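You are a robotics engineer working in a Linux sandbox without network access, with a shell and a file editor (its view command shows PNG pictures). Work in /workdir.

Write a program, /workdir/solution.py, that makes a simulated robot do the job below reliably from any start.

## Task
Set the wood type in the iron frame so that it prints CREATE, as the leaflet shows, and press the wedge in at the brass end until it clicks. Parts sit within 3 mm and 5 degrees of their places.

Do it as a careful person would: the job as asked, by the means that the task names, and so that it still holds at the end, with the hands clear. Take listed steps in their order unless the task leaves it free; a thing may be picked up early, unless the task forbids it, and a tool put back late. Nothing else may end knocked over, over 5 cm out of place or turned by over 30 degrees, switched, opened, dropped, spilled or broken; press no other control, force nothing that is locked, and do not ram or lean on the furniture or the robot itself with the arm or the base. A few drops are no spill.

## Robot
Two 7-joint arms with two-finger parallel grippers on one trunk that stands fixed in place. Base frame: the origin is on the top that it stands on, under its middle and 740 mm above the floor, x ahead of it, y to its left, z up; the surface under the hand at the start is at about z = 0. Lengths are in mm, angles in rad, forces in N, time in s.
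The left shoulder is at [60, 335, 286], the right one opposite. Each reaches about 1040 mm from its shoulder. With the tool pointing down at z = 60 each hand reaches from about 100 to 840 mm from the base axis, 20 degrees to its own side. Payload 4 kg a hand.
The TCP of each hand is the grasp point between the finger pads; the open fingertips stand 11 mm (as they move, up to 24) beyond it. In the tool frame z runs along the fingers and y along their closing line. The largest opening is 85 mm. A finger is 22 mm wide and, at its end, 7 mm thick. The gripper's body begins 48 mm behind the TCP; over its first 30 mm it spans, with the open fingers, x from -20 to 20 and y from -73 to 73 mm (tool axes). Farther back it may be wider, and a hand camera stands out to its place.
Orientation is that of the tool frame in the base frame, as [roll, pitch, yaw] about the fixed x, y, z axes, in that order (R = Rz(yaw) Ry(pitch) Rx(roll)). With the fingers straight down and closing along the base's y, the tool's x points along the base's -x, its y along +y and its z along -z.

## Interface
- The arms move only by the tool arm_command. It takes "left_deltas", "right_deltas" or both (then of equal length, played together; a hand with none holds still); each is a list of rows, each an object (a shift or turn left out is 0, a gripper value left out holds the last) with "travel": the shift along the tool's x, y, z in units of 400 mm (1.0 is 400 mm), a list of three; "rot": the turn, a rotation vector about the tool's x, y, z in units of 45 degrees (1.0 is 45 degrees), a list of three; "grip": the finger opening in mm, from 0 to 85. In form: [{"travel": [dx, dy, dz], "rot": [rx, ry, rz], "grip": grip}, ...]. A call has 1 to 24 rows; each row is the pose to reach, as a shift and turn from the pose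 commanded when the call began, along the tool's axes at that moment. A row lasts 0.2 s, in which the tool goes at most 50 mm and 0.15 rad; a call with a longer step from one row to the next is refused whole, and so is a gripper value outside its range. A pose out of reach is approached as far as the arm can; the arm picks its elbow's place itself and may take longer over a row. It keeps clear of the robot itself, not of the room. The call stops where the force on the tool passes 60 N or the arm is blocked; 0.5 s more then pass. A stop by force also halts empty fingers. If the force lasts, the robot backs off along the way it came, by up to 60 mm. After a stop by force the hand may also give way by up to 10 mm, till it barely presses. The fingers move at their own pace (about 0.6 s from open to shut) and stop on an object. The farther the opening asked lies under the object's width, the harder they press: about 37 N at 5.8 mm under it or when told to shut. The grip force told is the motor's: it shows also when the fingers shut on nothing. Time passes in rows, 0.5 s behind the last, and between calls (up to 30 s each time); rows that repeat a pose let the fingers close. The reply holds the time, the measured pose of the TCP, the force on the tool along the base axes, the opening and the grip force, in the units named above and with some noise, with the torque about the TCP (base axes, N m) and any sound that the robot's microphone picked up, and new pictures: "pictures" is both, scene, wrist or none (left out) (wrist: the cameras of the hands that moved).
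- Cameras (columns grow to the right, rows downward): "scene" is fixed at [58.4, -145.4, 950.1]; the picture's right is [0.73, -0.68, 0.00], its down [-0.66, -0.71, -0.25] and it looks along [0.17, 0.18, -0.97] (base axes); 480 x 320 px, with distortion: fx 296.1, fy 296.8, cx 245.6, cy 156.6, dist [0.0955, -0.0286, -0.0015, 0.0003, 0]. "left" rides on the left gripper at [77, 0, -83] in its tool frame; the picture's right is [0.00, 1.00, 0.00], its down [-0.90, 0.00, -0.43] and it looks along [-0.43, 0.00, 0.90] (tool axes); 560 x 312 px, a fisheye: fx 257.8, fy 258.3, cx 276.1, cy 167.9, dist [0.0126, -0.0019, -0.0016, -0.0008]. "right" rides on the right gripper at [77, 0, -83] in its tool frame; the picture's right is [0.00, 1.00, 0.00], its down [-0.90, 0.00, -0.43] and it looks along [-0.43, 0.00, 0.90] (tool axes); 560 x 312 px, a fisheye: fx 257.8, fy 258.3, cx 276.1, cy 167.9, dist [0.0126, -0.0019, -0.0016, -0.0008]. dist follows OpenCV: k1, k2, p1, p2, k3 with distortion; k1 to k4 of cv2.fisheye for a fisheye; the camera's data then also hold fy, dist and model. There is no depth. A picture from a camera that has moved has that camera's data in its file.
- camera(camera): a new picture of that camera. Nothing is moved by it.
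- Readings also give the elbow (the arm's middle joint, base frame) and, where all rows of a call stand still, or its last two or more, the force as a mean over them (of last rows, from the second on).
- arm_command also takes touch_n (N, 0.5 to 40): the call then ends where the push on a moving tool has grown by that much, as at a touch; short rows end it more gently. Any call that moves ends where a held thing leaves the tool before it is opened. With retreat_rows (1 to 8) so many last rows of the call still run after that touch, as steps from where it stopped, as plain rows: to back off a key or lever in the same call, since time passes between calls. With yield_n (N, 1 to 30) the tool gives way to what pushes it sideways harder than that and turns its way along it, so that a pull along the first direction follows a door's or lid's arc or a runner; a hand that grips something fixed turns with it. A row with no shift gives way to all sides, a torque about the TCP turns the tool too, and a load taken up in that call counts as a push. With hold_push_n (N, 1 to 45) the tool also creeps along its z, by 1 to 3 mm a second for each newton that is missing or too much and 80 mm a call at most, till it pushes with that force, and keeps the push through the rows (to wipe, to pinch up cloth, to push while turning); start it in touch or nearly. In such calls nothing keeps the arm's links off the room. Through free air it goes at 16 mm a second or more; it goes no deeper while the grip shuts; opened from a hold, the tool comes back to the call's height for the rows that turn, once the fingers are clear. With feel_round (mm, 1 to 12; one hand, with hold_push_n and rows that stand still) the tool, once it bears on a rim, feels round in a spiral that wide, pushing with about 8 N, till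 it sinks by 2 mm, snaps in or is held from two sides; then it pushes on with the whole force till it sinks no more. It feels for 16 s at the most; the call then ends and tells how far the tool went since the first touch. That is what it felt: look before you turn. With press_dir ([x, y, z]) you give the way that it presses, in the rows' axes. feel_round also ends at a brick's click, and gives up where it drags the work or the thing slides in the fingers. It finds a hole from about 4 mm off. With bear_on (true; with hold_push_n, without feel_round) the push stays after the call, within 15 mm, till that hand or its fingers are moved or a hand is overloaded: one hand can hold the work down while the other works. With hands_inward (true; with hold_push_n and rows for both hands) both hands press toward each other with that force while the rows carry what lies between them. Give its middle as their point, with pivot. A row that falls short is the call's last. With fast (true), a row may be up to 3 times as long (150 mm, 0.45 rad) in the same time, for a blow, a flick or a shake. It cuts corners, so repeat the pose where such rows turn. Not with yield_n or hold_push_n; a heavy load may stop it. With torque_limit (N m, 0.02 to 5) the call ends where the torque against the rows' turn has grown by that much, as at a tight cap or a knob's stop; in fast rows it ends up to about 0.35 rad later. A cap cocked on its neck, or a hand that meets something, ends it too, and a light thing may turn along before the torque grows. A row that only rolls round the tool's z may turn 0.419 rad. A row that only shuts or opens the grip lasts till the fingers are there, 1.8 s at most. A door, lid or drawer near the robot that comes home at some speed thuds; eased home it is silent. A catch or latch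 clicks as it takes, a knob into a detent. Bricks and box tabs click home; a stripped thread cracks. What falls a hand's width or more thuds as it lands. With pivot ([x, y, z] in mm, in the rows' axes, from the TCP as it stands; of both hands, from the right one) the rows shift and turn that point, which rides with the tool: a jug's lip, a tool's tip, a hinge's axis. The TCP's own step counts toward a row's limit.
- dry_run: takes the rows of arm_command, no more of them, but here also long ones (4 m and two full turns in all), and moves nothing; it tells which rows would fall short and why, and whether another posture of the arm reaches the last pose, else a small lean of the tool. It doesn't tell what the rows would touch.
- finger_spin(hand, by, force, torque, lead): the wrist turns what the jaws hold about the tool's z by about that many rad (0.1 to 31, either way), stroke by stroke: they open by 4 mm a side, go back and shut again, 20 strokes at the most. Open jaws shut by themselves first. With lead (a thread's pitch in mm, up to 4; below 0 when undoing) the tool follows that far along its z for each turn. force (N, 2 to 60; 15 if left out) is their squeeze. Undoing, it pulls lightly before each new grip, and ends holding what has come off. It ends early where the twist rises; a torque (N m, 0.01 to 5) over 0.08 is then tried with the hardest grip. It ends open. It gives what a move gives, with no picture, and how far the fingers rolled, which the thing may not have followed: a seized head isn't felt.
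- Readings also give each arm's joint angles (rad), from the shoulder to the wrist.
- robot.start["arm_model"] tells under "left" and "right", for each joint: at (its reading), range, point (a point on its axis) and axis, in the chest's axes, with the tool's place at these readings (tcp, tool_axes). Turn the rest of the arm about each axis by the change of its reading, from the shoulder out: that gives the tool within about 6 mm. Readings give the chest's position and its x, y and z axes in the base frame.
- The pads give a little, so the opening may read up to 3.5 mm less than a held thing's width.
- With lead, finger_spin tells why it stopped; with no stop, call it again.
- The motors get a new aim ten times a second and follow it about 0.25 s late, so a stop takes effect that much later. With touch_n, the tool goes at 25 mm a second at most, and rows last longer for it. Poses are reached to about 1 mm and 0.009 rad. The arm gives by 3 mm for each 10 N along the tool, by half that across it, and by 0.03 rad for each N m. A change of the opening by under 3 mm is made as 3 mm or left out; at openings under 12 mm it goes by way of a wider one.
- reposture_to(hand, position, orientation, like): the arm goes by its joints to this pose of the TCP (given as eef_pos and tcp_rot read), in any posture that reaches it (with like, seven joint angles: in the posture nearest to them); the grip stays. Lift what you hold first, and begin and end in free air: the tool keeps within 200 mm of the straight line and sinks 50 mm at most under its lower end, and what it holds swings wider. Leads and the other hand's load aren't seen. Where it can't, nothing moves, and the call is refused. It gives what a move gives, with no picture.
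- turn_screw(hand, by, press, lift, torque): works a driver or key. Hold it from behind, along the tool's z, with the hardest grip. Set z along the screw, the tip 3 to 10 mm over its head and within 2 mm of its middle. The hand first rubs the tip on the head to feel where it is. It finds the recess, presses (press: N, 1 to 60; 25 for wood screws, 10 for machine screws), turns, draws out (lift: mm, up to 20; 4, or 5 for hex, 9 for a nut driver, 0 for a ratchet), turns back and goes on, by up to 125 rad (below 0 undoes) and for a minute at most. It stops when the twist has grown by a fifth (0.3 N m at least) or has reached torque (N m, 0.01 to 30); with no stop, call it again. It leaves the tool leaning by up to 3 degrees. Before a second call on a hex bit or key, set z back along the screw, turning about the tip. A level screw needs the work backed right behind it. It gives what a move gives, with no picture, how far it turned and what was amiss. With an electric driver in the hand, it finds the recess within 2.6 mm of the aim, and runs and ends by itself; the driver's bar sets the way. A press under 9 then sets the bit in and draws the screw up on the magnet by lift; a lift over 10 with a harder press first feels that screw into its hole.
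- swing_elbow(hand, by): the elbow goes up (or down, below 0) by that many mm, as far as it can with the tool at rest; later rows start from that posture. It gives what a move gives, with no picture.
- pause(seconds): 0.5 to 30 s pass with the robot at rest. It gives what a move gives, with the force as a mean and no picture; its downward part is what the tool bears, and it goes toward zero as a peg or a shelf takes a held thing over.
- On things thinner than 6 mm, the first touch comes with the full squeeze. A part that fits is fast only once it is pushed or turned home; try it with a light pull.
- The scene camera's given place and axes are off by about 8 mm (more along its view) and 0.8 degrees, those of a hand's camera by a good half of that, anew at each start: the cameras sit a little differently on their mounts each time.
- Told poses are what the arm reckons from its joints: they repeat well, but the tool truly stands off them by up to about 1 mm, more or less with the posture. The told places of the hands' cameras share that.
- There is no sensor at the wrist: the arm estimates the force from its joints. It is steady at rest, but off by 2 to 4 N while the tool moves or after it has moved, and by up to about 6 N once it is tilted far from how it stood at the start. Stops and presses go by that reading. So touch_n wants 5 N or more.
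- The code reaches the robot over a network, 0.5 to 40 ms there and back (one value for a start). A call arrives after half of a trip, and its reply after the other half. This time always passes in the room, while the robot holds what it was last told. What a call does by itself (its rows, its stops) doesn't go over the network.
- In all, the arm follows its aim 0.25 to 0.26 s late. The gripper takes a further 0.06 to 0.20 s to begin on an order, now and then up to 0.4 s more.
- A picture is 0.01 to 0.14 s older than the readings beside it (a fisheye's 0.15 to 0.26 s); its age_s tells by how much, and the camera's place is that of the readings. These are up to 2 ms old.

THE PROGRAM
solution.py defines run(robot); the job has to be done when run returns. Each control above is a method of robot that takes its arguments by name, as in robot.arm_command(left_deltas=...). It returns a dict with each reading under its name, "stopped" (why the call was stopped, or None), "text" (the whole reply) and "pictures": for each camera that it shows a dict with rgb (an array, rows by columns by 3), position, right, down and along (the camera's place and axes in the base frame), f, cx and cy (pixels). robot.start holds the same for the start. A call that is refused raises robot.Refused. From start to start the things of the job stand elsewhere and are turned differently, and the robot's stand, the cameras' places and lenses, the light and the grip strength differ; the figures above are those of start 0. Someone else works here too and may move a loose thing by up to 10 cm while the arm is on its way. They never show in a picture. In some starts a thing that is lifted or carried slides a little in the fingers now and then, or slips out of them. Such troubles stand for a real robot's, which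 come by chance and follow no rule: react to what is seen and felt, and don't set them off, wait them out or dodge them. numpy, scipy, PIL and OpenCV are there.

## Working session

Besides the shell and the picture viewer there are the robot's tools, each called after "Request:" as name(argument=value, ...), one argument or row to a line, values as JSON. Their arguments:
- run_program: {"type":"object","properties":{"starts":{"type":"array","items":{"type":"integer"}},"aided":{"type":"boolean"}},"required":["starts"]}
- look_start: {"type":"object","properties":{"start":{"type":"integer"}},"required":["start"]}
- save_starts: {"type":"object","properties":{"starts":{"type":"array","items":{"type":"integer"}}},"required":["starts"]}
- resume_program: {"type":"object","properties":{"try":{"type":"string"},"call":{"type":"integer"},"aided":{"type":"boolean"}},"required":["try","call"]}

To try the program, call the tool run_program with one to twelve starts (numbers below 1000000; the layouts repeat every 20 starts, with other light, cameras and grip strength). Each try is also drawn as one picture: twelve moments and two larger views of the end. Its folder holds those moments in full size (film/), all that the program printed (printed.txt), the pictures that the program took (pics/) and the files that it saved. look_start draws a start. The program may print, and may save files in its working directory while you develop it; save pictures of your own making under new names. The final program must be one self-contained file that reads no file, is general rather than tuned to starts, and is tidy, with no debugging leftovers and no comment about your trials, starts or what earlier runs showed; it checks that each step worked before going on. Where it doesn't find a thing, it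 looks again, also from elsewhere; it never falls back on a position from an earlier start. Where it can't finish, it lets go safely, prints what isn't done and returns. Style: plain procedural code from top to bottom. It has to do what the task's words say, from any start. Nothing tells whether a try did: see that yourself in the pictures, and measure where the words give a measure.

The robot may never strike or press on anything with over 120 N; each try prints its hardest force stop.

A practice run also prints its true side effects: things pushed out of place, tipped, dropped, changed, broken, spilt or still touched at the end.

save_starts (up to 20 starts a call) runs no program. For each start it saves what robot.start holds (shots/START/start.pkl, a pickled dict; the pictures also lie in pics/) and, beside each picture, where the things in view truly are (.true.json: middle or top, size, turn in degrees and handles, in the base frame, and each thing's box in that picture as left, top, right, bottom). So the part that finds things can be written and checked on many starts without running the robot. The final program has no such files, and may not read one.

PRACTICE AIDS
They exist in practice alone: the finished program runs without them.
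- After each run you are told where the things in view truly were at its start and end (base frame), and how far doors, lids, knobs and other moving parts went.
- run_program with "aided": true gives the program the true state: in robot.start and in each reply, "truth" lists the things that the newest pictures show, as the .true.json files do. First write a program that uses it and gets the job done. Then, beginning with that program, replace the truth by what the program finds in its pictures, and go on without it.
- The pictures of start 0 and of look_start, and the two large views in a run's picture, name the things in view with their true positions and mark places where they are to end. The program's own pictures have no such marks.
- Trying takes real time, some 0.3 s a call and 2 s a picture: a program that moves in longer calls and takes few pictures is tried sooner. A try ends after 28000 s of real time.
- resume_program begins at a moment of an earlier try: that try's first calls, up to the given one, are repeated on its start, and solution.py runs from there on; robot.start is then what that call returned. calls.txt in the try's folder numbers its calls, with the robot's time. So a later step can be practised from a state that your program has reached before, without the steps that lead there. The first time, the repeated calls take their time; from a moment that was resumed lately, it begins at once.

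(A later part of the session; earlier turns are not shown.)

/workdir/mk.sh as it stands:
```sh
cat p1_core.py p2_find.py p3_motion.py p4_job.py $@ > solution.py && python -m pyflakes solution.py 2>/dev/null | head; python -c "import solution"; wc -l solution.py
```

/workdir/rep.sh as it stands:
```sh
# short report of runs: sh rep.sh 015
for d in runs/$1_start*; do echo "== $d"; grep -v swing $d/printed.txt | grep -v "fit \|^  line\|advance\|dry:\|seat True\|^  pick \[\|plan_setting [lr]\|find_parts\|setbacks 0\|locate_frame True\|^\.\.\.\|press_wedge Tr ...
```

Request:
run_program(
  starts=[4317],
  aided=true,
)

```text
start 4317: the program ran to its end; ended at 797 s after 585 calls; force stops 0; side effects: none; picture: runs/026_start4317/film.png
truly, at the start (base frame, mm): iron type frame middle [270.0, -3.0, 9.0], turned 28.0 degrees; letter c block middle [242.0, -188.0, 17.0], turned -82.0 degrees; letter r block middle [318.0, 148.0, 17.0], turned -99.0 degrees; letter e block middle [235.0, 216.0, 17.0], turned 1.0 degrees; letter a block middle [238.0, 144.0, 17.0], turned -85.0 degrees; letter t block middle [320.0, -188.0, 17.0], turned 84.0 degrees; letter e block middle [246.0, -260.0, 17.0], turned -100.0 degrees; flower block middle [317.0, 220.0, 17.0], turned -74.0 degrees; red wedge middle [324.0, -259.0, 16.0], turned -80.0 degrees; word stamp leaflet middle [551.0, -1.0, 133.0], turned -91.0 degrees; letter tray middle [297.0, 217.0, 6.0], turned -89.0 degrees; wedge tray middle [304.0, -256.0, 6.0], turned -88.0 degrees; letter k block middle [240.0, 287.0, 17.0], turned -96.0 degrees; letter n block middle [246.0, -330.0, 17.0], turned -79.0 degrees
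truly, at the end (base frame, mm): iron type frame middle [270.0, -3.0, 9.0], turned 28.0 degrees; letter c block middle [339.0, 34.0, 20.0], turned 28.0 degrees; letter r block middle [317.0, 22.0, 20.0], turned 28.0 degrees; letter e block middle [231.0, -24.0, 20.0], turned 28.0 degrees; letter a block middle [274.0, -1.0, 20.0], turned 28.0 degrees; letter t block middle [252.0, -13.0, 20.0], turned 28.0 degrees; letter e block middle [296.0, 11.0, 20.0], turned 28.0 degrees; flower block middle [212.0, -33.0, 20.0], turned 28.0 degrees; red wedge middle [196.0, -41.0, 19.0], turned 28.0 degrees; pink t-shirt middle [265.0, 557.0, 22.0], its own corners (two of the hem, then the upper outer ends) [[288.0, 506.0, 3.0], [259.0, 561.0, 2.0], [327.0, 589.0, 1.0], [150.0, 513.0, 2.0]], the middle of its top edge [230.0, 602.0, 2.0], 22% lying open
9
    swing park left True [-0.3  0.2  0.1  1.3 -0.   1.6  1.6]
CREATE is set and the wedge has clicked.
pictures 71 cpu 56 widest elbow {'left': 361.1, 'right': 468.0}
...........................................................................................................................................................................................................................................................................................................................................................................................................................................................................................................................................................................................................................................................................................................................................................................................................................................................................................................................................................................................................................................................................................................................................................................................................................................................................................................................................................................................................................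...............................................................................................................................................................................................................................................................................................................................................................................................................................................................................................................................................................................................................................................................................................................................................................................................................................................................................................................................................................................................
```

```bash
cd /workdir; awk '{print $1,$2,substr($4,1,5)}' runs/025_start4317/calls.txt > tmp/c.txt; grep -n camer tmp/c.txt | awk -F: '{printf "%d:%s | ", NR-1,$2}' | fold -w 220 | sed -n '4,8p'; echo; sed -n '445,520p' tmp/c.txt | tr '\n' '|'; sh rep.sh 026
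```

```text
0 camer | 34:236 283.9 camer | 35:241 288.6 camer | 36:245 292.2 camer | 37:260 312.5 camer | 38:272 333.1 camer | 39:281 346.5 camer | 40:293 360.4 camer | 41:297 363.5 camer | 42:306 375.4 camer | 43:318 389.4 camer | 
44:327 402.4 camer | 45:336 413.8 camer | 46:348 428.0 camer | 47:353 434.0 camer | 48:361 444.6 camer | 49:373 458.4 camer | 50:377 462.5 camer | 51:386 474.0 camer | 52:398 487.9 camer | 53:410 505.0 camer | 54:415 510
.5 camer | 55:424 524.8 camer | 56:429 529.5 camer | 57:434 533.6 camer | 58:452 558.2 camer | 59:457 564.2 camer | 60:461 567.5 camer | 61:466 572.2 camer | 62:475 586.6 camer | 63:481 592.8 camer | 64:486 597.2 camer |
 65:498 611.7 camer | 66:503 617.3 camer | 67:515 633.9 camer | 68:520 638.6 camer | 69:532 657.5 camer | 70:536 661.2 camer | 71:543 672.8 camer | 72:559 697.7 camer | 73:563 701.8 camer | 74:574 716.8 camer | 75:580 72
3.4 camer | 76:590 739.7 camer | 77:596 745.8 camer | 78:607 765.4 camer | 79:626 795.4 camer | 80:631 800.2 camer | 81:635 804.3 camer | 82:640 809.0 camer | 83:650 824.0 camer | 84:656 829.9 camer | 85:661 834.8 camer 

445 547.5 dry_r|446 549.2 arm_c|447 551.5 arm_c|448 553.9 arm_c|449 555.7 swing|450 557.1 arm_c|451 558.1 pause|452 558.2 camer|453 558.5 dry_r|454 562.2 arm_c|455 563.1 arm_c|456 564.2 pause|457 564.2 camer|458 564.3 dry_r|459 566.5 arm_c|460 567.5 pause|461 567.5 camer|462 567.5 dry_r|463 570.4 arm_c|464 571.2 arm_c|465 572.2 pause|466 572.2 camer|467 573.5 arm_c|468 574.2 arm_c|469 576.3 arm_c|470 582.6 repos|471 582.6 dry_r|472 584.7 arm_c|473 585.6 arm_c|474 586.6 pause|475 586.6 camer|476 586.7 dry_r|477 589.7 arm_c|478 591.0 swing|479 591.7 arm_c|480 592.7 pause|481 592.8 camer|482 594.2 dry_r|483 594.2 dry_r|484 596.1 arm_c|485 597.2 pause|486 597.2 camer|487 598.8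 arm_c|488 601.1 arm_c|489 602.2 arm_c|490 603.5 arm_c|491 605.0 arm_c|492 606.5 arm_c|493 607.6 arm_c|494 608.3 arm_c|495 608.3 dry_r|496 610.6 arm_c|497 611.6 pause|498 611.7 camer|499 611.8 dry_r|500 614.7 arm_c|501 616.2 arm_c|502 617.3 pause|503 617.3 camer|504 619.1 arm_c|505 619.9 arm_c|506 621.6 arm_c|507 625.4 repos|508 625.5 dry_r|509 627.7 arm_c|510 629.1 arm_c|511 630.7 arm_c|512 632.0 swing|513 632.9 arm_c|514 633.9 pause|515 633.9 camer|516 634.0 dry_r|517 636.9 arm_c|518 637.6 arm_c|519 638.6 pause|520 638.6 camer|== runs/026_start4317
  calibrate frame(270.7 -2.3 9.0 28° m0.95 s0.78)
  calibrate frame(269.5 -1.6 9.0 28° m0.95 s0.78)
STEP #133 C pic 21 setbacks 1
  examine C(262.5 -193.9 17.8 -13° up[-1.0, 0.0, 0.0] m0.83) face[ 1.  -0.2  0. ]
     truth letter c block [262.0, -195.0, 18.0] -17.0 tilt 90
  plan_moving right [ 260.9 -193.5   15.8   -0.2    0.7] -> [ 248.9 -190.7   17.6   -2.6   -0.6] gap 48
    >#178 put_down r the force on the tool changed by as much as was as  [258.3, -184.1, 39.3] [0.3, -2.0, 3.3] 
STEP #395 flower pic 49 setbacks 1
  examine flower(279.5 149.6 16.7 87° m0.84 s0.94)
     truth flower block [279.0, 149.0, 17.0] -93.0 tilt 0
  examine wedge(325.1 -258.8 16.5 99° m0.75)
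     truth red wedge [324.0, -259.0, 16.0] -80.0 tilt 0
  pick None
STEP #502 wedge pic 63 setbacks 1
  examine wedge(258.4 -293.6 16.5 102° m0.73)
     truth red wedge [257.0, -294.0, 16.0] -78.0 tilt 0
    >#574 press_wedge l None snap [192.6, -43.2, 52.7] [-2.7, 6.1, 25.3] 25
    SHORT #575 rise left [192.8 -43.2  70.    0.5  -0. ] [193.5 -42.9  59.1   0.5  -0. ] [ 1.   0.6 -0.4  2.   0.3  0.7  1.1] [195.1, 148.9, 641.0]
CREATE is set and the wedge has clicked.
pictures 71 cpu 56 widest elbow {'left': 361.1, 'right': 468.0}
```

```bash
cd /workdir; python - <<'E'
from PIL import Image
import numpy as np
d='runs/025_start4317/pics/'
ims=[np.array(Image.open(d+n+'.png').convert('RGB').resize((840,468))) for n in ('127_right','544_right','150_right','723_right')]
Image.fromarray(np.vstack([np.hstack(ims[:2]),np.hstack(ims[2:])])).save('tmp/a.png')
E
```

```text
(no output)
```

View /workdir/tmp/a.png

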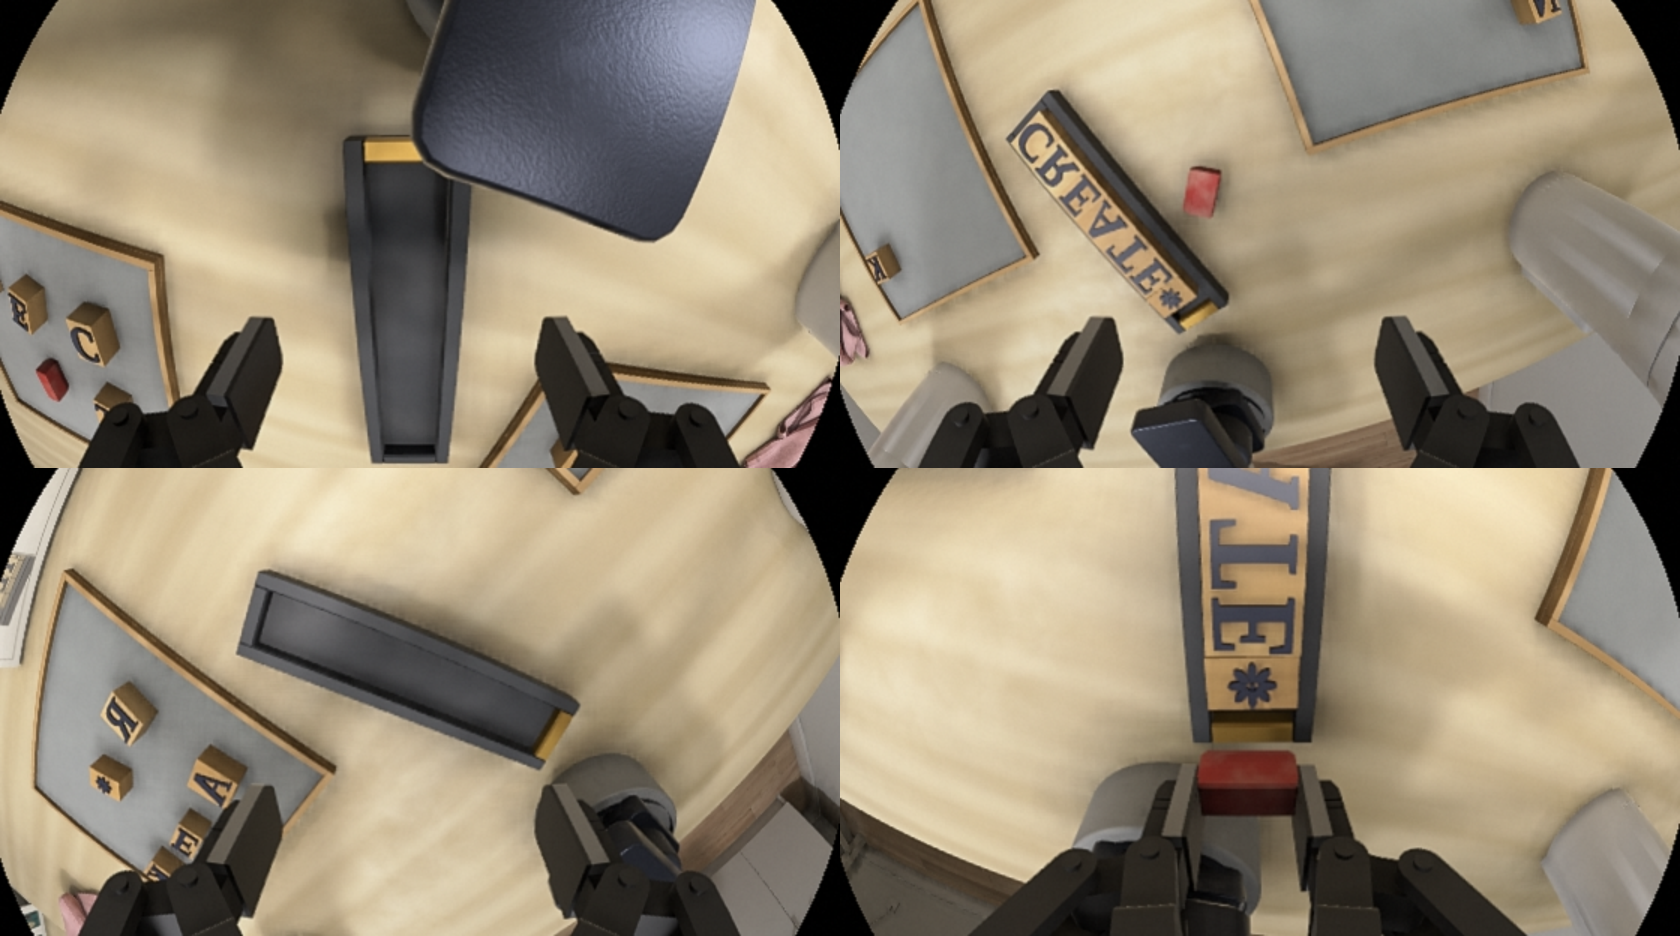

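```bash
cd /workdir; sed -n '433,446p' tmp/c.txt | tr '\n' '|'; echo; cat > solution.py <<'E'
def run(robot):
    print({k:v for k,v in robot.start.items() if k in('stopped','heard','time') or 'eef' in k or 'grip_w' in k or 'wrist_force' in k})
E
python - <<'E'
from PIL import Image, ImageDraw
import numpy as np
d='runs/025_start4317/pics/'
ims=[]
for n,box in (('127_right',(240,0,540,200)),('082_left',(240,0,540,200)),('544_right',(160,210,310,310)),('089_left',(390,130,540,230)),('264_left',(370,130,520,230)),('150_right',(340,170,490,270))):
    im=Image.open(d+n+'.png').convert('RGB').crop(box).resize((600,400),Image.BICUBIC); im=Image.fromarray((255*(np.array(im)/255)**.6).astype(np.uint8)); ImageDraw.Draw(im).text((2,2),n+str(box),fill='red'); ims.append(np.array(im))
Image.fromarray(np.vstack([np.hstack(ims[:3]),np.hstack(ims[3:])])).save('tmp/a.png')
E
```

```text
433 533.5 pause|434 533.6 camer|435 535.1 arm_c|436 537.6 arm_c|437 538.5 arm_c|438 540.1 arm_c|439 541.0 arm_c|440 541.9 arm_c|441 543.2 arm_c|442 544.0 arm_c|443 545.5 arm_c|444 547.5 repos|445 547.5 dry_r|446 549.2 arm_c|
```

View /workdir/tmp/a.png

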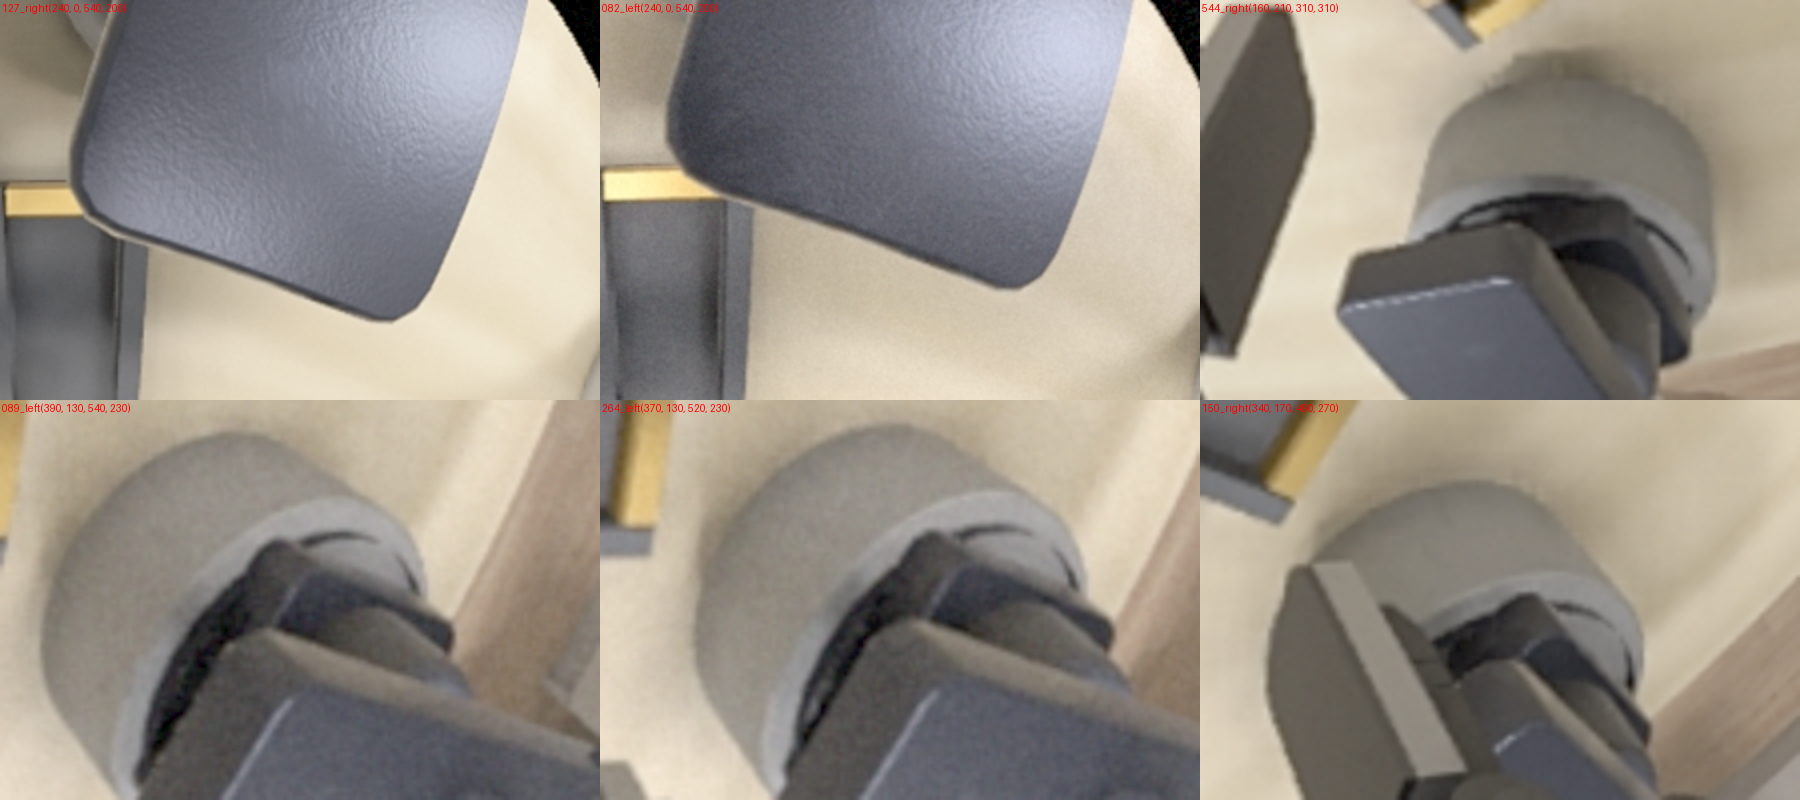

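Request:
resume_program(
  try="025_start4317",
  call=492,
)

```text
start 4317: the program ran to its end; ended at 606 s after 0 calls; force stops 0; side effects: none; picture: runs/027_start4317/film.png
truly, at the start (base frame, mm): iron type frame middle [270.0, -3.0, 9.0], turned 28.0 degrees; letter c block middle [242.0, -188.0, 17.0], turned -82.0 degrees; letter r block middle [318.0, 148.0, 17.0], turned -99.0 degrees; letter e block middle [235.0, 216.0, 17.0], turned 1.0 degrees; letter a block middle [238.0, 144.0, 17.0], turned -85.0 degrees; letter t block middle [320.0, -188.0, 17.0], turned 84.0 degrees; letter e block middle [246.0, -260.0, 17.0], turned -100.0 degrees; flower block middle [317.0, 220.0, 17.0], turned -74.0 degrees; red wedge middle [324.0, -259.0, 16.0], turned -80.0 degrees; word stamp leaflet middle [551.0, -1.0, 133.0], turned -91.0 degrees; letter tray middle [297.0, 217.0, 6.0], turned -89.0 degrees; wedge tray middle [304.0, -256.0, 6.0], turned -88.0 degrees; letter k block middle [240.0, 287.0, 17.0], turned -96.0 degrees; letter n block middle [246.0, -330.0, 17.0], turned -79.0 degrees
truly, at the end (base frame, mm): iron type frame middle [179.0, 5.0, 9.0], turned 16.0 degrees; letter c block middle [254.0, 27.0, 20.0], turned 16.0 degrees; letter r block middle [230.0, 20.0, 20.0], turned 17.0 degrees; letter e block middle [136.0, -7.0, 20.0], turned 17.0 degrees; letter a block middle [183.0, 6.0, 20.0], turned 17.0 degrees; letter t block middle [159.0, -1.0, 20.0], turned 17.0 degrees; letter e block middle [207.0, 13.0, 20.0], turned 17.0 degrees; flower block middle [116.0, -13.0, 20.0], turned -162.0 degrees; red wedge middle [175.0, -59.0, 7.0], turned 47.0 degrees; wedge tray middle [304.0, -256.0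, 6.0], turned -88.0 degrees; letter n block middle [246.0, -330.0, 17.0], turned -79.0 degrees; letter tray middle [297.0, 217.0, 6.0], turned -89.0 degrees; letter k block middle [240.0, 287.0, 17.0], turned -96.0 degrees; word stamp leaflet middle [551.0, -1.0, 133.0], turned -91.0 degrees; pink t-shirt middle [265.0, 557.0, 22.0], its own corners (two of the hem, then the upper outer ends) [[288.0, 506.0, 3.0], [259.0, 561.0, 2.0], [327.0, 589.0, 1.0], [150.0, 513.0, 2.0]], the middle of its top edge [230.0, 602.0, 2.0], 22% lying open
{'stopped': 'stopped in row 5 (right hand): the held thing left the tool; the commanded pose is now the measured one', 'time': 606.5, 'left_eef_pos': [430.4, 449.6, 413.7], 'left_wrist_force': [-1.4, 0.0, 1.2], 'left_grip_width': 84.6, 'right_eef_pos': [163.0, -87.2, 74.4], 'right_wrist_force': [-0.3, -1.3, 0.0], 'right_grip_width': 18.7}
```

```bash
cd /workdir && sh mk.sh && cmp solution.py bak/final_v1.py && wc -l p*_*.py && cat p1_core.py p3_motion.py
```

```text
1323 solution.py
  277 p1_core.py
  262 p2_find.py
  297 p3_motion.py
  487 p4_job.py
 1323 total
"""Sets the wood type CREATE in the iron frame and presses the wedge home.

Lengths are in mm and angles in rad. The frame's own x runs from its brass end to its iron end; a block's
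own x runs along the line of type and its y towards the top of its letter.
"""
import contextlib
import functools
import itertools
import math

import cv2
import numpy as np
from scipy.spatial.transform import Rotation

PI = math.pi
UP = np.array([0.0, 0.0, 1.0])
SIDE = {'left': 1, 'right': -1}
OTHER = {'left': 'right', 'right': 'left'}

# The parts.
LINE = ['C', 'R', 'E', 'A', 'T', 'E', 'flower', 'wedge']
SIZE = {'C': (24, 32, 21), 'R': (26, 32, 21), 'E': (22, 32, 21), 'A': (27, 32, 21), 'T': (24, 32, 21),
        'N': (29, 32, 21), 'K': (28, 32, 21), 'flower': (20, 32, 21), 'wedge': (14, 31, 21),
        'stray': (30, 30, 24), 'frame': (198, 50, 18), 'tray': (241, 241, 11)}
WEDGE_TAPER = (2.5, 7.0)
TRAY_FLOOR = 6.0
POCKET_FLOOR = 8.0
POCKET_END = 91.0
RIM = 18.0

# The robot: its shoulders, its links, and how far the fingertips lie beyond the TCP and the wrist behind it.
SHOULDER = {'left': np.array([60.0, 335.0, 286.0]), 'right': np.array([60.0, -335.0, 286.0])}
UPPER_ARM = 420.0
FOREARM = 315.0
TIP = 23.3
WRIST = 309.5

# What is known during a run.
readings, aims, offsets, mounts, table_colours, scene = {}, {}, {}, {}, {}, {}
parked, sounds = set(), []


# ---------------------------------------------------------------- geometry

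def wrap(angle):
    return (angle + PI) % (2 * PI) - PI


def turn(vector):
    return cv2.Rodrigues(np.asarray(vector, float))[0]


def heading(yaw):
    return np.array([math.cos(yaw), math.sin(yaw), 0.0])


def make_body(name, pos, rot):
    return {'name': name, 'size': np.array(SIZE[name], float), 'pos': np.array(pos, float), 'rot': rot}


def yaw_of(body):
    return math.atan2(body['rot'][1, 0], body['rot'][0, 0])


def to_base(body, points):
    return body['pos'] + np.asarray(points, float) @ body['rot'].T


def to_own(body, points):
    return (np.asarray(points, float) - body['pos']) @ body['rot']


def relative_to(carrier, body):
    return dict(body, pos=to_own(carrier, body['pos']), rot=carrier['rot'].T @ body['rot'])


def carried_by(carrier, body):
    return dict(body, pos=to_base(carrier, body['pos']), rot=carrier['rot'] @ body['rot'])


def turned_round(body):
    return dict(body, rot=turn(UP * PI) @ body['rot'])


def corners_of(body):
    return to_base(body, np.array(list(itertools.product((-0.5, 0.5), repeat=3))) * body['size'])


def top_of(body):
    return corners_of(body)[:, 2].max()


# ---------------------------------------------------------------- pictures

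def make_view(hand, picture, tool, opening):
    rgb = picture['rgb'].astype(np.float32)
    view = {key: picture[key] for key in ('f', 'fy', 'cx', 'cy', 'dist')}
    view.update(hand=hand, tool=tool, opening=opening, told=picture['position'] + offsets[hand],
                axes=np.array([picture['right'], picture['down'], picture['along']], float))
    if hand not in table_colours:
        table_colours[hand] = table_colour(rgb)
    view['rgb'] = cv2.GaussianBlur(rgb / table_colours[hand], (0, 0), 0.6)
    return view


def table_colour(rgb):
    """The colour of the wooden top: what is both bright and warm in a picture from high up."""
    pixels = cv2.GaussianBlur(rgb, (0, 0), 2)[:200, 80:-80].reshape(-1, 3) + 1
    pixels = pixels[pixels[:, 1] > np.percentile(pixels[:, 1], 45)]
    warm = pixels[:, 0] / pixels[:, 2]
    return np.median(pixels[warm > np.percentile(warm, 40)], axis=0).astype(np.float32)


def brightness(rgb):
    return rgb @ np.array([0.3, 0.6, 0.1], np.float32)


def warmth(rgb):
    """About 0 on the top, 0.3 on the type's wood and -0.3 on grey things."""
    return np.log((rgb[..., 0] + 0.03) / (rgb[..., 2] + 0.03))


def redness(rgb):
    return np.log((rgb[..., 0] + 0.03) / (rgb[..., 1] + 0.03))


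def eye_of(view):
    return view['told'] + mounts[view['hand']][:3] @ view['axes']


def project(view, points):
    mount = mounts[view['hand']]
    seen = ((points - view['told']) @ view['axes'].T - mount[:3]) @ turn(mount[3:])
    radius = np.hypot(seen[..., 0], seen[..., 1]) + 1e-9
    angle = np.arctan2(radius, seen[..., 2])
    scale = angle * np.polyval([*view['dist'][3::-1], 1.0], angle ** 2) / radius
    return np.stack([view['cx'] + view['f'] * seen[..., 0] * scale,
                     view['cy'] + view['fy'] * seen[..., 1] * scale], axis=-1)


def colours_at(view, pixels):
    pixels = pixels.astype(np.float32)
    return cv2.remap(view['rgb'], pixels[..., 0], pixels[..., 1], cv2.INTER_LINEAR, borderMode=cv2.BORDER_REPLICATE)


def in_sight(view, points, blockers=()):
    """Which points lie within the picture and behind neither the fingers nor the given bodies."""
    height, width = view['rgb'].shape[:2]
    pixels = project(view, points)
    clear = (pixels[..., 1] > 2) & (pixels[..., 1] < height - 3) & (pixels[..., 0] > 2) & (pixels[..., 0] < width - 3)
    clear &= np.hypot(pixels[..., 0] - view['cx'], pixels[..., 1] - view['cy']) < 272
    eye = to_own(view['tool'], eye_of(view))
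    rays = to_own(view['tool'], points) - eye
    tip = np.interp(view['opening'], [0, 32, 50, 85], [TIP + 0.6, TIP, TIP - 2.3, 11])
    for x in (12, 6, 0, -6, -12):
        share = (x - eye[0]) / np.minimum(rays[..., 0], -1e-6)
        aside = np.abs(eye[1] + share * rays[..., 1]) - view['opening'] / 2
        back = tip - eye[2] - share * rays[..., 2]
        on_finger = (back > -2) & (aside > -1 - 2 * (back > 30)) & (aside < 12 + 6 * np.maximum(back - 20, 0))
        clear &= ~(on_finger & (share < 1))
    for body in blockers:
        eye = to_own(body, eye_of(view))
        rays = to_own(body, points) - eye + 1e-9
        low, high = (-body['size'] / 2 - 1.5 - eye) / rays, (body['size'] / 2 + 1.5 - eye) / rays
        enter, leave = np.minimum(low, high).max(-1), np.maximum(low, high).min(-1)
        clear &= ~((enter < leave) & (enter < 1) & (leave > 0))
    return clear


def level_grid(middle, half, pitch):
    """Points of a level plane: columns go along x and rows along y."""
    xs, ys = (np.arange(-(h // pitch), h // pitch + 1) * pitch for h in half)
    x, y = np.meshgrid(xs, ys)
    return np.stack([x, y, np.zeros(x.shape)], axis=-1) + middle


# ---------------------------------------------------------------- fitting a body to its edges

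@functools.cache
def edges_of(name):
    """Points on a part's edges, each with its edge's direction and the normals of the two faces that meet there."""
    x, y, z = np.array(SIZE[name]) / 2
    profile = [(x, z), (x, WEDGE_TAPER[1] - z), (x - WEDGE_TAPER[0], -z)] if name == 'wedge' else [(x, z), (x, -z)]
    ring = np.array([(a, 0, b) for a, b in profile] + [(-a, 0, b) for a, b in profile[::-1]])
    end = np.array([0.0, 1.0, 0.0])
    sides = np.cross(np.roll(ring, -1, axis=0) - ring, end)
    sides /= np.linalg.norm(sides, axis=1, keepdims=True)
    edges = []
    for i, corner in enumerate(ring):
        edges.append((corner - y * end, corner + y * end, sides[i - 1], sides[i]))
        edges += [(corner + y * out, ring[(i + 1) % len(ring)] + y * out, sides[i], out) for out in (end, -end)]
    samples = []
    for start, stop, *normals in edges:
        length = np.linalg.norm(stop - start)
        way = (stop - start) / length
        count = int(min(length / 2, 40))
        samples += [(start + along * way, way, normals) for along in np.linspace(1.5, length - 1.5, count)]
    return [np.array(column) for column in zip(*samples)]


def facing_edges(body, eye):
    """The points on edges that show from the eye, each edge's direction, and whether it is part of the outline."""
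    points, ways, normals = edges_of(body['name'])
    eye = to_own(body, eye)
    facing = np.sum(normals * (eye - points)[:, None], axis=-1) / np.linalg.norm(eye)
    outline = (facing.min(axis=1) <= 0) & (facing.max(axis=1) > 0)
    crease = (facing.min(axis=1) >= 0.15) & (np.sum(normals.prod(axis=1), axis=-1) < 0.5) & (body['name'] != 'frame')
    return points[outline | crease], ways[outline | crease], outline[outline | crease]


def match_edges(view, body, reach, blockers):
    """Looks across each visible edge point for the step in colour that the body should make there."""
    own, ways, outline = facing_edges(body, eye_of(view))
    keep = in_sight(view, to_base(body, own), blockers)
    own, ways, outline = own[keep], ways[keep], outline[keep]
    if not len(own):
        return own, np.zeros((0, 2)), np.zeros((0, 2)), 0
    pixels = project(view, to_base(body, own))
    along = project(view, to_base(body, own + 0.1 * ways)) - pixels
    along /= np.linalg.norm(along, axis=1, keepdims=True) + 1e-9
    normals = along[:, ::-1] * [1, -1]
    core = project(view, to_base(body, ways * np.sum(own * ways, axis=1, keepdims=True)))
    normals *= np.sign(np.sum(normals * (pixels - core), axis=1))[:, None]
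    steps = np.arange(-reach - 2.5, reach + 2.6, 0.5)
    lines = pixels[:, None] + steps[None, :, None] * normals[:, None]
    profile = sum(colours_at(view, lines + shift * along[:, None]) for shift in (-1, 0, 1)) / 3
    inside, outside = profile[:, :-8], profile[:, 8:]
    slope = np.linalg.norm(profile[:, 5:-3] - profile[:, 3:-5], axis=-1) / (brightness(profile[:, 4:-4]) + 1)
    if body['name'] == 'frame':
        brass = (own[:, :1] < -90) & (np.abs(own[:, 1:2]) < 19)
        fitting = np.where(brass, (warmth(inside) > warmth(outside) + 0.2) & (warmth(outside) > -0.12),
                           brightness(outside) > 1.2 * brightness(inside))
    else:
        tint = redness if body['name'] == 'wedge' else warmth
        fitting = np.where(outline[:, None], tint(inside) > tint(outside) + 0.07,
                           np.minimum(tint(inside), tint(outside)) > 0.1)
    left, middle, right = slope[:, :-2], slope[:, 1:-1], slope[:, 2:]
    peaks = (middle >= left) & (middle > right) & (middle > 0.012) & fitting[:, 1:-1]
    score = peaks * np.sqrt(middle) * np.exp(-(steps[5:-5] / reach) ** 2)
    rows = np.flatnonzero(score.max(axis=1) > 0)
    best = score.argmax(axis=1)[rows]
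    left, middle, right = left[rows, best], middle[rows, best], right[rows, best]
    offset = steps[5:-5][best] + 0.25 * (right - left) / (2 * middle - left - right)
    return own[rows], pixels[rows] + offset[:, None] * normals[rows], normals[rows], len(own)


def fit_body(body, views, doubt, reaches, axes=np.eye(3), blockers=(), calibrate=False):
    """Moves the body onto its edges in the views. doubt: how far it may be off, as shifts and turns along axes.

    With calibrate, the mount of the views' camera is fitted too. The result's 'match' is the share of edge
    points that agree with the pictures.
    """
    hand = views[0]['hand']
    mount = mounts[hand].copy()
    doubt = np.array([*doubt, *([6, 6, 6, 0.02, 0.02, 0.02] if calibrate else [0] * 6)], float)
    free = np.eye(12)[doubt > 0] * doubt

    def moved(x):
        change = x @ free
        mounts[hand] = mount + change[6:]
        return dict(body, pos=body['pos'] + axes @ change[:3], rot=turn(axes @ change[3:6]) @ body['rot'])

    def misses(x):
        now = moved(x)
        return np.concatenate([np.sum((project(view, to_base(now, own)) - pixels) * normals, axis=1)
                               for view, (own, pixels, normals, _) in zip(views, matches)])

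    x = np.zeros(len(free))
    for reach in reaches:
        matches = [match_edges(view, moved(x), reach, blockers) for view in views]
        for _ in range(3):
            miss = misses(x)
            slopes = np.stack([misses(x + 1e-3 * unit) - miss for unit in np.eye(len(x))], axis=1) / 1e-3
            weighted = slopes.T / (1 + (miss / (0.4 * reach)) ** 2) ** 2
            x -= np.linalg.solve(weighted @ slopes + np.eye(len(x)), weighted @ miss + x)
    agreeing = np.sum(np.exp(-(misses(x) / (0.6 * reaches[-1])) ** 2))
    return dict(moved(x), match=agreeing / max(sum(match[3] for match in matches), 20))


# ---------------------------------------------------------------- moving the arms
# A stance is [x, y, z, yaw, lean]: the place of the fingertips, the heading that the hand's camera looks in
# (counted on through full turns), and the lean about the closing line (above 0 the camera rises).

def note(reply):
    readings.update({key: value for key, value in reply.items() if key.startswith(('left_', 'right_'))})
    return reply


def opening(hand):
    return readings[hand + '_grip_width']


def tool_now(hand):
    return {'pos': readings[hand + '_eef_pos'] + offsets[hand],
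            'rot': Rotation.from_euler('xyz', readings[hand + '_tcp_rot']).as_matrix()}


def tool_at(stance):
    rot = turn(UP * stance[3]) @ turn([0, stance[4] + PI, 0])
    return {'pos': stance[:3] - TIP * rot[:, 2], 'rot': rot}


def stance_of(tool, near_yaw):
    yaw = math.atan2(-tool['rot'][0, 1], tool['rot'][1, 1])
    lean = math.atan2(-tool['rot'][:, 2] @ heading(yaw), -tool['rot'][2, 2])
    return np.array([*to_base(tool, [0, 0, TIP]), near_yaw + wrap(yaw - near_yaw), lean])


def stance_holding(held, body, near_yaw):
    """The stance in which what is held (told in the tool's axes) stands like the body."""
    rot = body['rot'] @ held['rot'].T
    return stance_of({'pos': body['pos'] - rot @ held['pos'], 'rot': rot}, near_yaw)


def at_height(stance, height):
    return np.array([*stance[:2], height, *stance[3:]])


def aim_at_reading(hand):
    """Takes the pose that is read for the commanded one; the last joint tells how far the wrist is wound."""
    tool = tool_now(hand)
    near_yaw = bearing(hand, tool['pos']) + SIDE[hand] * (PI - readings[hand + '_joint angles'][6])
    aims[hand] = dict(tool, yaw=stance_of(tool, near_yaw)[3], count=1)


def stance_now(hand):
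    return stance_of(aims[hand], aims[hand]['yaw'])


def bearing(hand, place):
    return math.atan2(place[1] - SHOULDER[hand][1], place[0] - SHOULDER[hand][0])


def upright_at(hand, stance):
    """The stance without its lean, and close by the shoulder raised as far as the folded arm needs."""
    fold = 265 ** 2 - np.sum((stance[:2] - SHOULDER[hand][:2]) ** 2)
    lowest = SHOULDER[hand][2] - WRIST - TIP + math.sqrt(max(fold, 0))
    return np.array([*stance[:2], max(stance[2], lowest), stance[3], 0])


def is_far(start, goal):
    return np.linalg.norm((goal - start)[:2]) > 50 or abs(goal[3] - start[3]) > 0.5


def stances_along(hand, way, step, swing):
    """Stances a step apart. A hand that leans far comes upright to travel: else its wrist may flip over."""
    stances = [stance_now(hand)]
    for stop in way:
        ends = [upright_at(hand, end) for end in (stances[-1], stop) if abs(end[4]) > 0.3 and is_far(stances[-1], stop)]
        for goal in (*ends, stop):
            start, change = stances[-1], goal - stances[-1]
            count = math.ceil(max(np.linalg.norm(change[:3]) / step + TIP * abs(change[4]) / step,
                                  np.linalg.norm(change[3:]) / swing, 1))
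            stances += [start + change * (i + 1) / count for i in range(count)]
    return stances[1:]


def rows_for(hand, stances):
    aim = aims[hand]
    return [{'travel': (to_own(aim, tool['pos']) / 400).tolist(),
             'rot': (Rotation.from_matrix(aim['rot'].T @ tool['rot']).as_rotvec() / (PI / 4)).tolist()}
            for tool in map(tool_at, stances)]


def lift_elbow(robot, hand):
    """An elbow that has swung aside stays so, and would sweep the room: this takes it back up."""
    aside = heading(bearing(hand, to_base(tool_now(hand), [0, 0, -WRIST])) + PI / 2)
    if abs((readings[hand + '_elbow'] - SHOULDER[hand]) @ aside) > 70:
        with contextlib.suppress(robot.Refused):
            note(robot.swing_elbow(hand=hand, by=250))


def level(robot, hand):
    """Turns the closing line level again if a move that was cut short has left it askew."""
    askew = Rotation.from_matrix(aims[hand]['rot'].T @ tool_at(stance_now(hand))['rot']).as_rotvec()
    if np.linalg.norm(askew) > 0.06:
        shares = np.linspace(0, 1, math.ceil(np.linalg.norm(askew) / 0.135) + 1)[1:]
        rows = [{'rot': (share * askew / (PI / 4)).tolist()} for share in shares]
        note(robot.arm_command(**{hand + '_deltas': rows}))
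        aim_at_reading(hand)


def move(robot, hand, goal, step=40.0, grip=None, **options):
    """Moves in a straight line to a stance and tells whether the hand got there.

    Rows count from the commanded pose, which isn't told: it is reckoned here and trimmed by the readings.
    """
    level(robot, hand)
    stances = stances_along(hand, [np.array(goal, float)], step, 0.13)
    far = is_far(stance_now(hand), goal)
    while stances:
        most = 24
        if far:
            lift_elbow(robot, hand)
            most = 2 if SIDE[hand] * readings[hand + '_elbow'][1] > 400 else 12
        count = sum(abs(bearing(hand, stance) - bearing(hand, stances[0])) < 0.4 for stance in stances[:most])
        part, stances = stances[:count], stances[count:]
        rows = [row if grip is None else dict(row, grip=float(grip)) for row in rows_for(hand, part)]
        reply = note(robot.arm_command(**{hand + '_deltas': rows}, **options))
        sounds.append(str(reply.get('heard') or ''))
        asked, now = tool_at(part[-1]), tool_now(hand)
        shift, twist = now['pos'] - asked['pos'], Rotation.from_matrix(now['rot'] @ asked['rot'].T).as_rotvec()
        if reply['stopped'] or np.linalg.norm(shift) > 4 or np.linalg.norm(twist) > 0.04:
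            aim_at_reading(hand)
            return False
        count = min(aims[hand]['count'] + 1, 12)
        aims[hand] = {'pos': asked['pos'] + shift / count, 'rot': turn(twist / count) @ asked['rot'],
                      'yaw': part[-1][3], 'count': count}
    return True


def set_grip(robot, hand, width):
    note(robot.arm_command(**{hand + '_deltas': [{'grip': float(width)}]}))
    return opening(hand)


def rise(robot, hand, height, step=20.0):
    for _ in range(2):
        if stance_now(hand)[2] < height - 1:
            move(robot, hand, at_height(stance_now(hand), height), step)


def look(robot, hand):
    note(robot.pause(seconds=0.5))
    picture = robot.camera(camera=hand)['pictures'][hand]
    return make_view(hand, picture, tool_now(hand), opening(hand))


def strain(hand, stance):
    """How awkward a stance is for the arm: 0 where it is at ease, and infinite where it must not go.

    The elbow tends into the plane of the tool. It has to stay by its shoulder, and the wrist has to stay bent.
    """
    tool = tool_at(stance)
    arm, fingers = to_base(tool, [0, 0, -WRIST]) - SHOULDER[hand], tool['rot'][:, 2]
    span = np.linalg.norm(arm)
    roll = SIDE[hand] * (stance[3] - bearing(hand, stance))
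    if not (248 < span < 730 and 0.15 < roll < 6.5 and arm[0] > 30):
        return math.inf
    along, slant = (UPPER_ARM ** 2 - FOREARM ** 2 + span ** 2) / (2 * span), arm @ fingers / span
    across = (arm * slant / span - fingers) / math.sqrt(1 - slant ** 2)
    elbow = arm * along / span + across * math.sqrt(UPPER_ARM ** 2 - along ** 2)
    bend = math.acos(slant) - math.acos((span - along) / FOREARM)
    if bend < 0.1 + 0.3 * abs(stance[4]) or SIDE[hand] * elbow[1] > 160:
        return math.inf
    behind = -elbow @ heading(bearing(hand, stance))
    excess = max(0, 270 - span, span - 690, 110 - arm[0], behind - 15, SIDE[hand] * elbow[1] - 90)
    return excess / 30 + max(0, 0.5 - roll, roll - 4.6)


def least_strain(hand, stance):
    """The strain of a stance with the wrist wound the better way."""
    roll = (SIDE[hand] * (stance[3] - bearing(hand, stance)) - 0.16) % (2 * PI) + 0.16
    return strain(hand, np.array([*stance[:3], bearing(hand, stance) + SIDE[hand] * roll, stance[4]]))


@functools.cache
def hand_shape(gap):
    """Points on the fingers, their links, the gripper's body, its camera and the wrist, in the tool's axes."""
    pieces = [((-11, 0, 11), (gap / 2 + 1, gap / 2 + 7), (TIP - 10, TIP)), ((-14, 14), (gap / 2, gap / 2 + 22), (-10,)),
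              ((-20, 20), (0, 25, 50, 73), (-48,)), ((-45, 45), (0, 22, 45), (-140, -110, -80)),
              ((65, 85, 105), (0, 15, 30), (-70,)), ((-55, 55), (55,), (-WRIST,))]
    return np.array([[x, side * y, z] for piece in pieces for x, y, z in itertools.product(*piece) for side in (-1, 1)])


def clear_of_leaflet(stance):
    """The leaflet leans back from its foot. The fingers are wide open only for looking, well above the parts."""
    x, y, z = to_base(tool_at(stance), hand_shape(85 if stance[2] > 50 else 48)).T
    return bool(np.all((x < np.interp(y, *scene['leaflet']) - 13 + 0.48 * z) | (z > 300)))


def obstructed(points, part):
    """Whether any of the points lies in the top, a tray, the frame or any part but this one."""
    for body in (scene['frame'], *scene['line'], *scene['parts']):
        if body is not part and np.all(np.abs(to_own(body, points)) < body['size'] / 2 + 1.5, axis=-1).any():
            return True
    for tray in scene['trays']:
        outward = np.abs(to_own(tray, points))[:, :2].max(axis=-1)
        if np.any((outward < 129) & (points[:, 2] < np.where(outward > 116, 12.5, TRAY_FLOOR + 2))):
            return True
    return points[:, 2].min() < 2


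def windings(hand, way):
    """The ways through these stances that differ by full turns of the wrist, each with its strain."""
    ways = [(0.0, [])]
    for i, stance in enumerate(way):
        longer = []
        for cost, chosen in ways:
            last = chosen[-1] if chosen else stance_now(hand)
            yaw = last[3] + wrap(stance[3] - last[3])
            straight = i and abs(yaw - last[3]) < 1e-6 and np.allclose(last[:2], stance[:2], atol=50)
            for turns in (0,) if straight else (0, -1, 1):
                wound = np.array([*stance[:3], yaw + 2 * PI * turns, stance[4]])
                longer.append((max(cost, strain(hand, wound)) + 0.02 * abs(turns), chosen + [wound]))
        ways = [entry for entry in longer if entry[0] < math.inf]
    return ways


def choose(robot, options, tries=14):
    """Of the options (cost, hand, way, extra), the cheapest that the arm can follow, as (hand, way, extra)."""
    for hand in SIDE:
        if wrist_flipped(hand):
            park(robot, hand)
    ranked = sorted(((cost + more + 0.2 * (hand in parked), hand, wound, extra) for cost, hand, way, extra in options
                     for more, wound in windings(hand, way)), key=lambda option: option[0])
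    for _, hand, way, extra in ranked:
        if tries == 0:
            break
        if not all(map(clear_of_leaflet, stances_along(hand, way, 40, 0.3))):
            continue
        tries -= 1
        if not park(robot, OTHER[hand]):
            continue
        lift_elbow(robot, hand)
        ladder = (stances_along(hand, way, step, step / 130) for step in (70, 100, 140, 190, 260))
        rows = next((rows_for(hand, stances) for stances in ladder if len(stances) <= 24), None)
        if rows and not robot.dry_run(**{hand + '_deltas': rows}).get(hand + ' hand would fall short'):
            parked.discard(hand)
            return hand, way, extra
    return None


def reposture(robot, hand, place):
    """Goes to a place high up by the joints, into the posture with the elbow up and the wrist unwound."""
    tool = tool_at(np.array([*place, bearing(hand, place) + SIDE[hand] * PI / 2, 0]))
    with contextlib.suppress(robot.Refused):
        note(robot.reposture_to(hand=hand, position=tool['pos'].tolist(),
                                orientation=Rotation.from_matrix(tool['rot']).as_euler('xyz').tolist(),
                                like=[-SIDE[hand] * bearing(hand, place), 0.3, 0.0, 1.3, 0.0, 1.5, 1.6]))
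        aim_at_reading(hand)


def shift_to(robot, hand, place):
    here = stance_now(hand)
    return move(robot, hand, [*place, here[3] + bearing(hand, place) - bearing(hand, here), 0], step=48)


def wrist_flipped(hand):
    return abs(readings[hand + '_joint angles'][4]) > 1.7


def park(robot, hand):
    """Takes the hand up and out to its own side, where the other arm can pass, and tells whether it is there."""
    if hand in parked:
        return True
    rise(robot, hand, 140)
    move(robot, hand, upright_at(hand, stance_now(hand)))
    aside = 0 if wrist_flipped(hand) else np.clip(SIDE[hand] * stance_now(hand)[1], 0, 400)
    above, place = [390, aside * SIDE[hand], 330], [430, 450 * SIDE[hand], 390]
    if not shift_to(robot, hand, above):
        rise(robot, hand, 330)
    if wrist_flipped(hand):
        reposture(robot, hand, [330, 0, 380])
    reposture(robot, hand, place)
    if np.linalg.norm(stance_now(hand)[:3] - place) < 30 or shift_to(robot, hand, place):
        parked.add(hand)
    return hand in parked


def look_at(robot, place, height, yaws, hands=tuple(SIDE)):
    """A picture of a place from the fingertips' given height, in the first of the headings that is at ease."""
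    options = []
    for (rank, yaw), hand, out in itertools.product(enumerate(yaws), hands, (0, 55, -45)):
        x, y, _ = place + (30 - 0.2 * height) * heading(yaw) + out * heading(bearing(hand, place))
        stance = upright_at(hand, np.array([x, y, height, yaw, 0]))
        options.append((0.1 * rank + (abs(out) + stance[2] - height) / 40, hand, [stance], None))
    chosen = choose(robot, options, tries=12)
    if chosen is None:
        return None
    hand, way, _ = chosen
    rise(robot, hand, min(height, 70))
    move(robot, hand, way[0], grip=85)
    return look(robot, hand)
```

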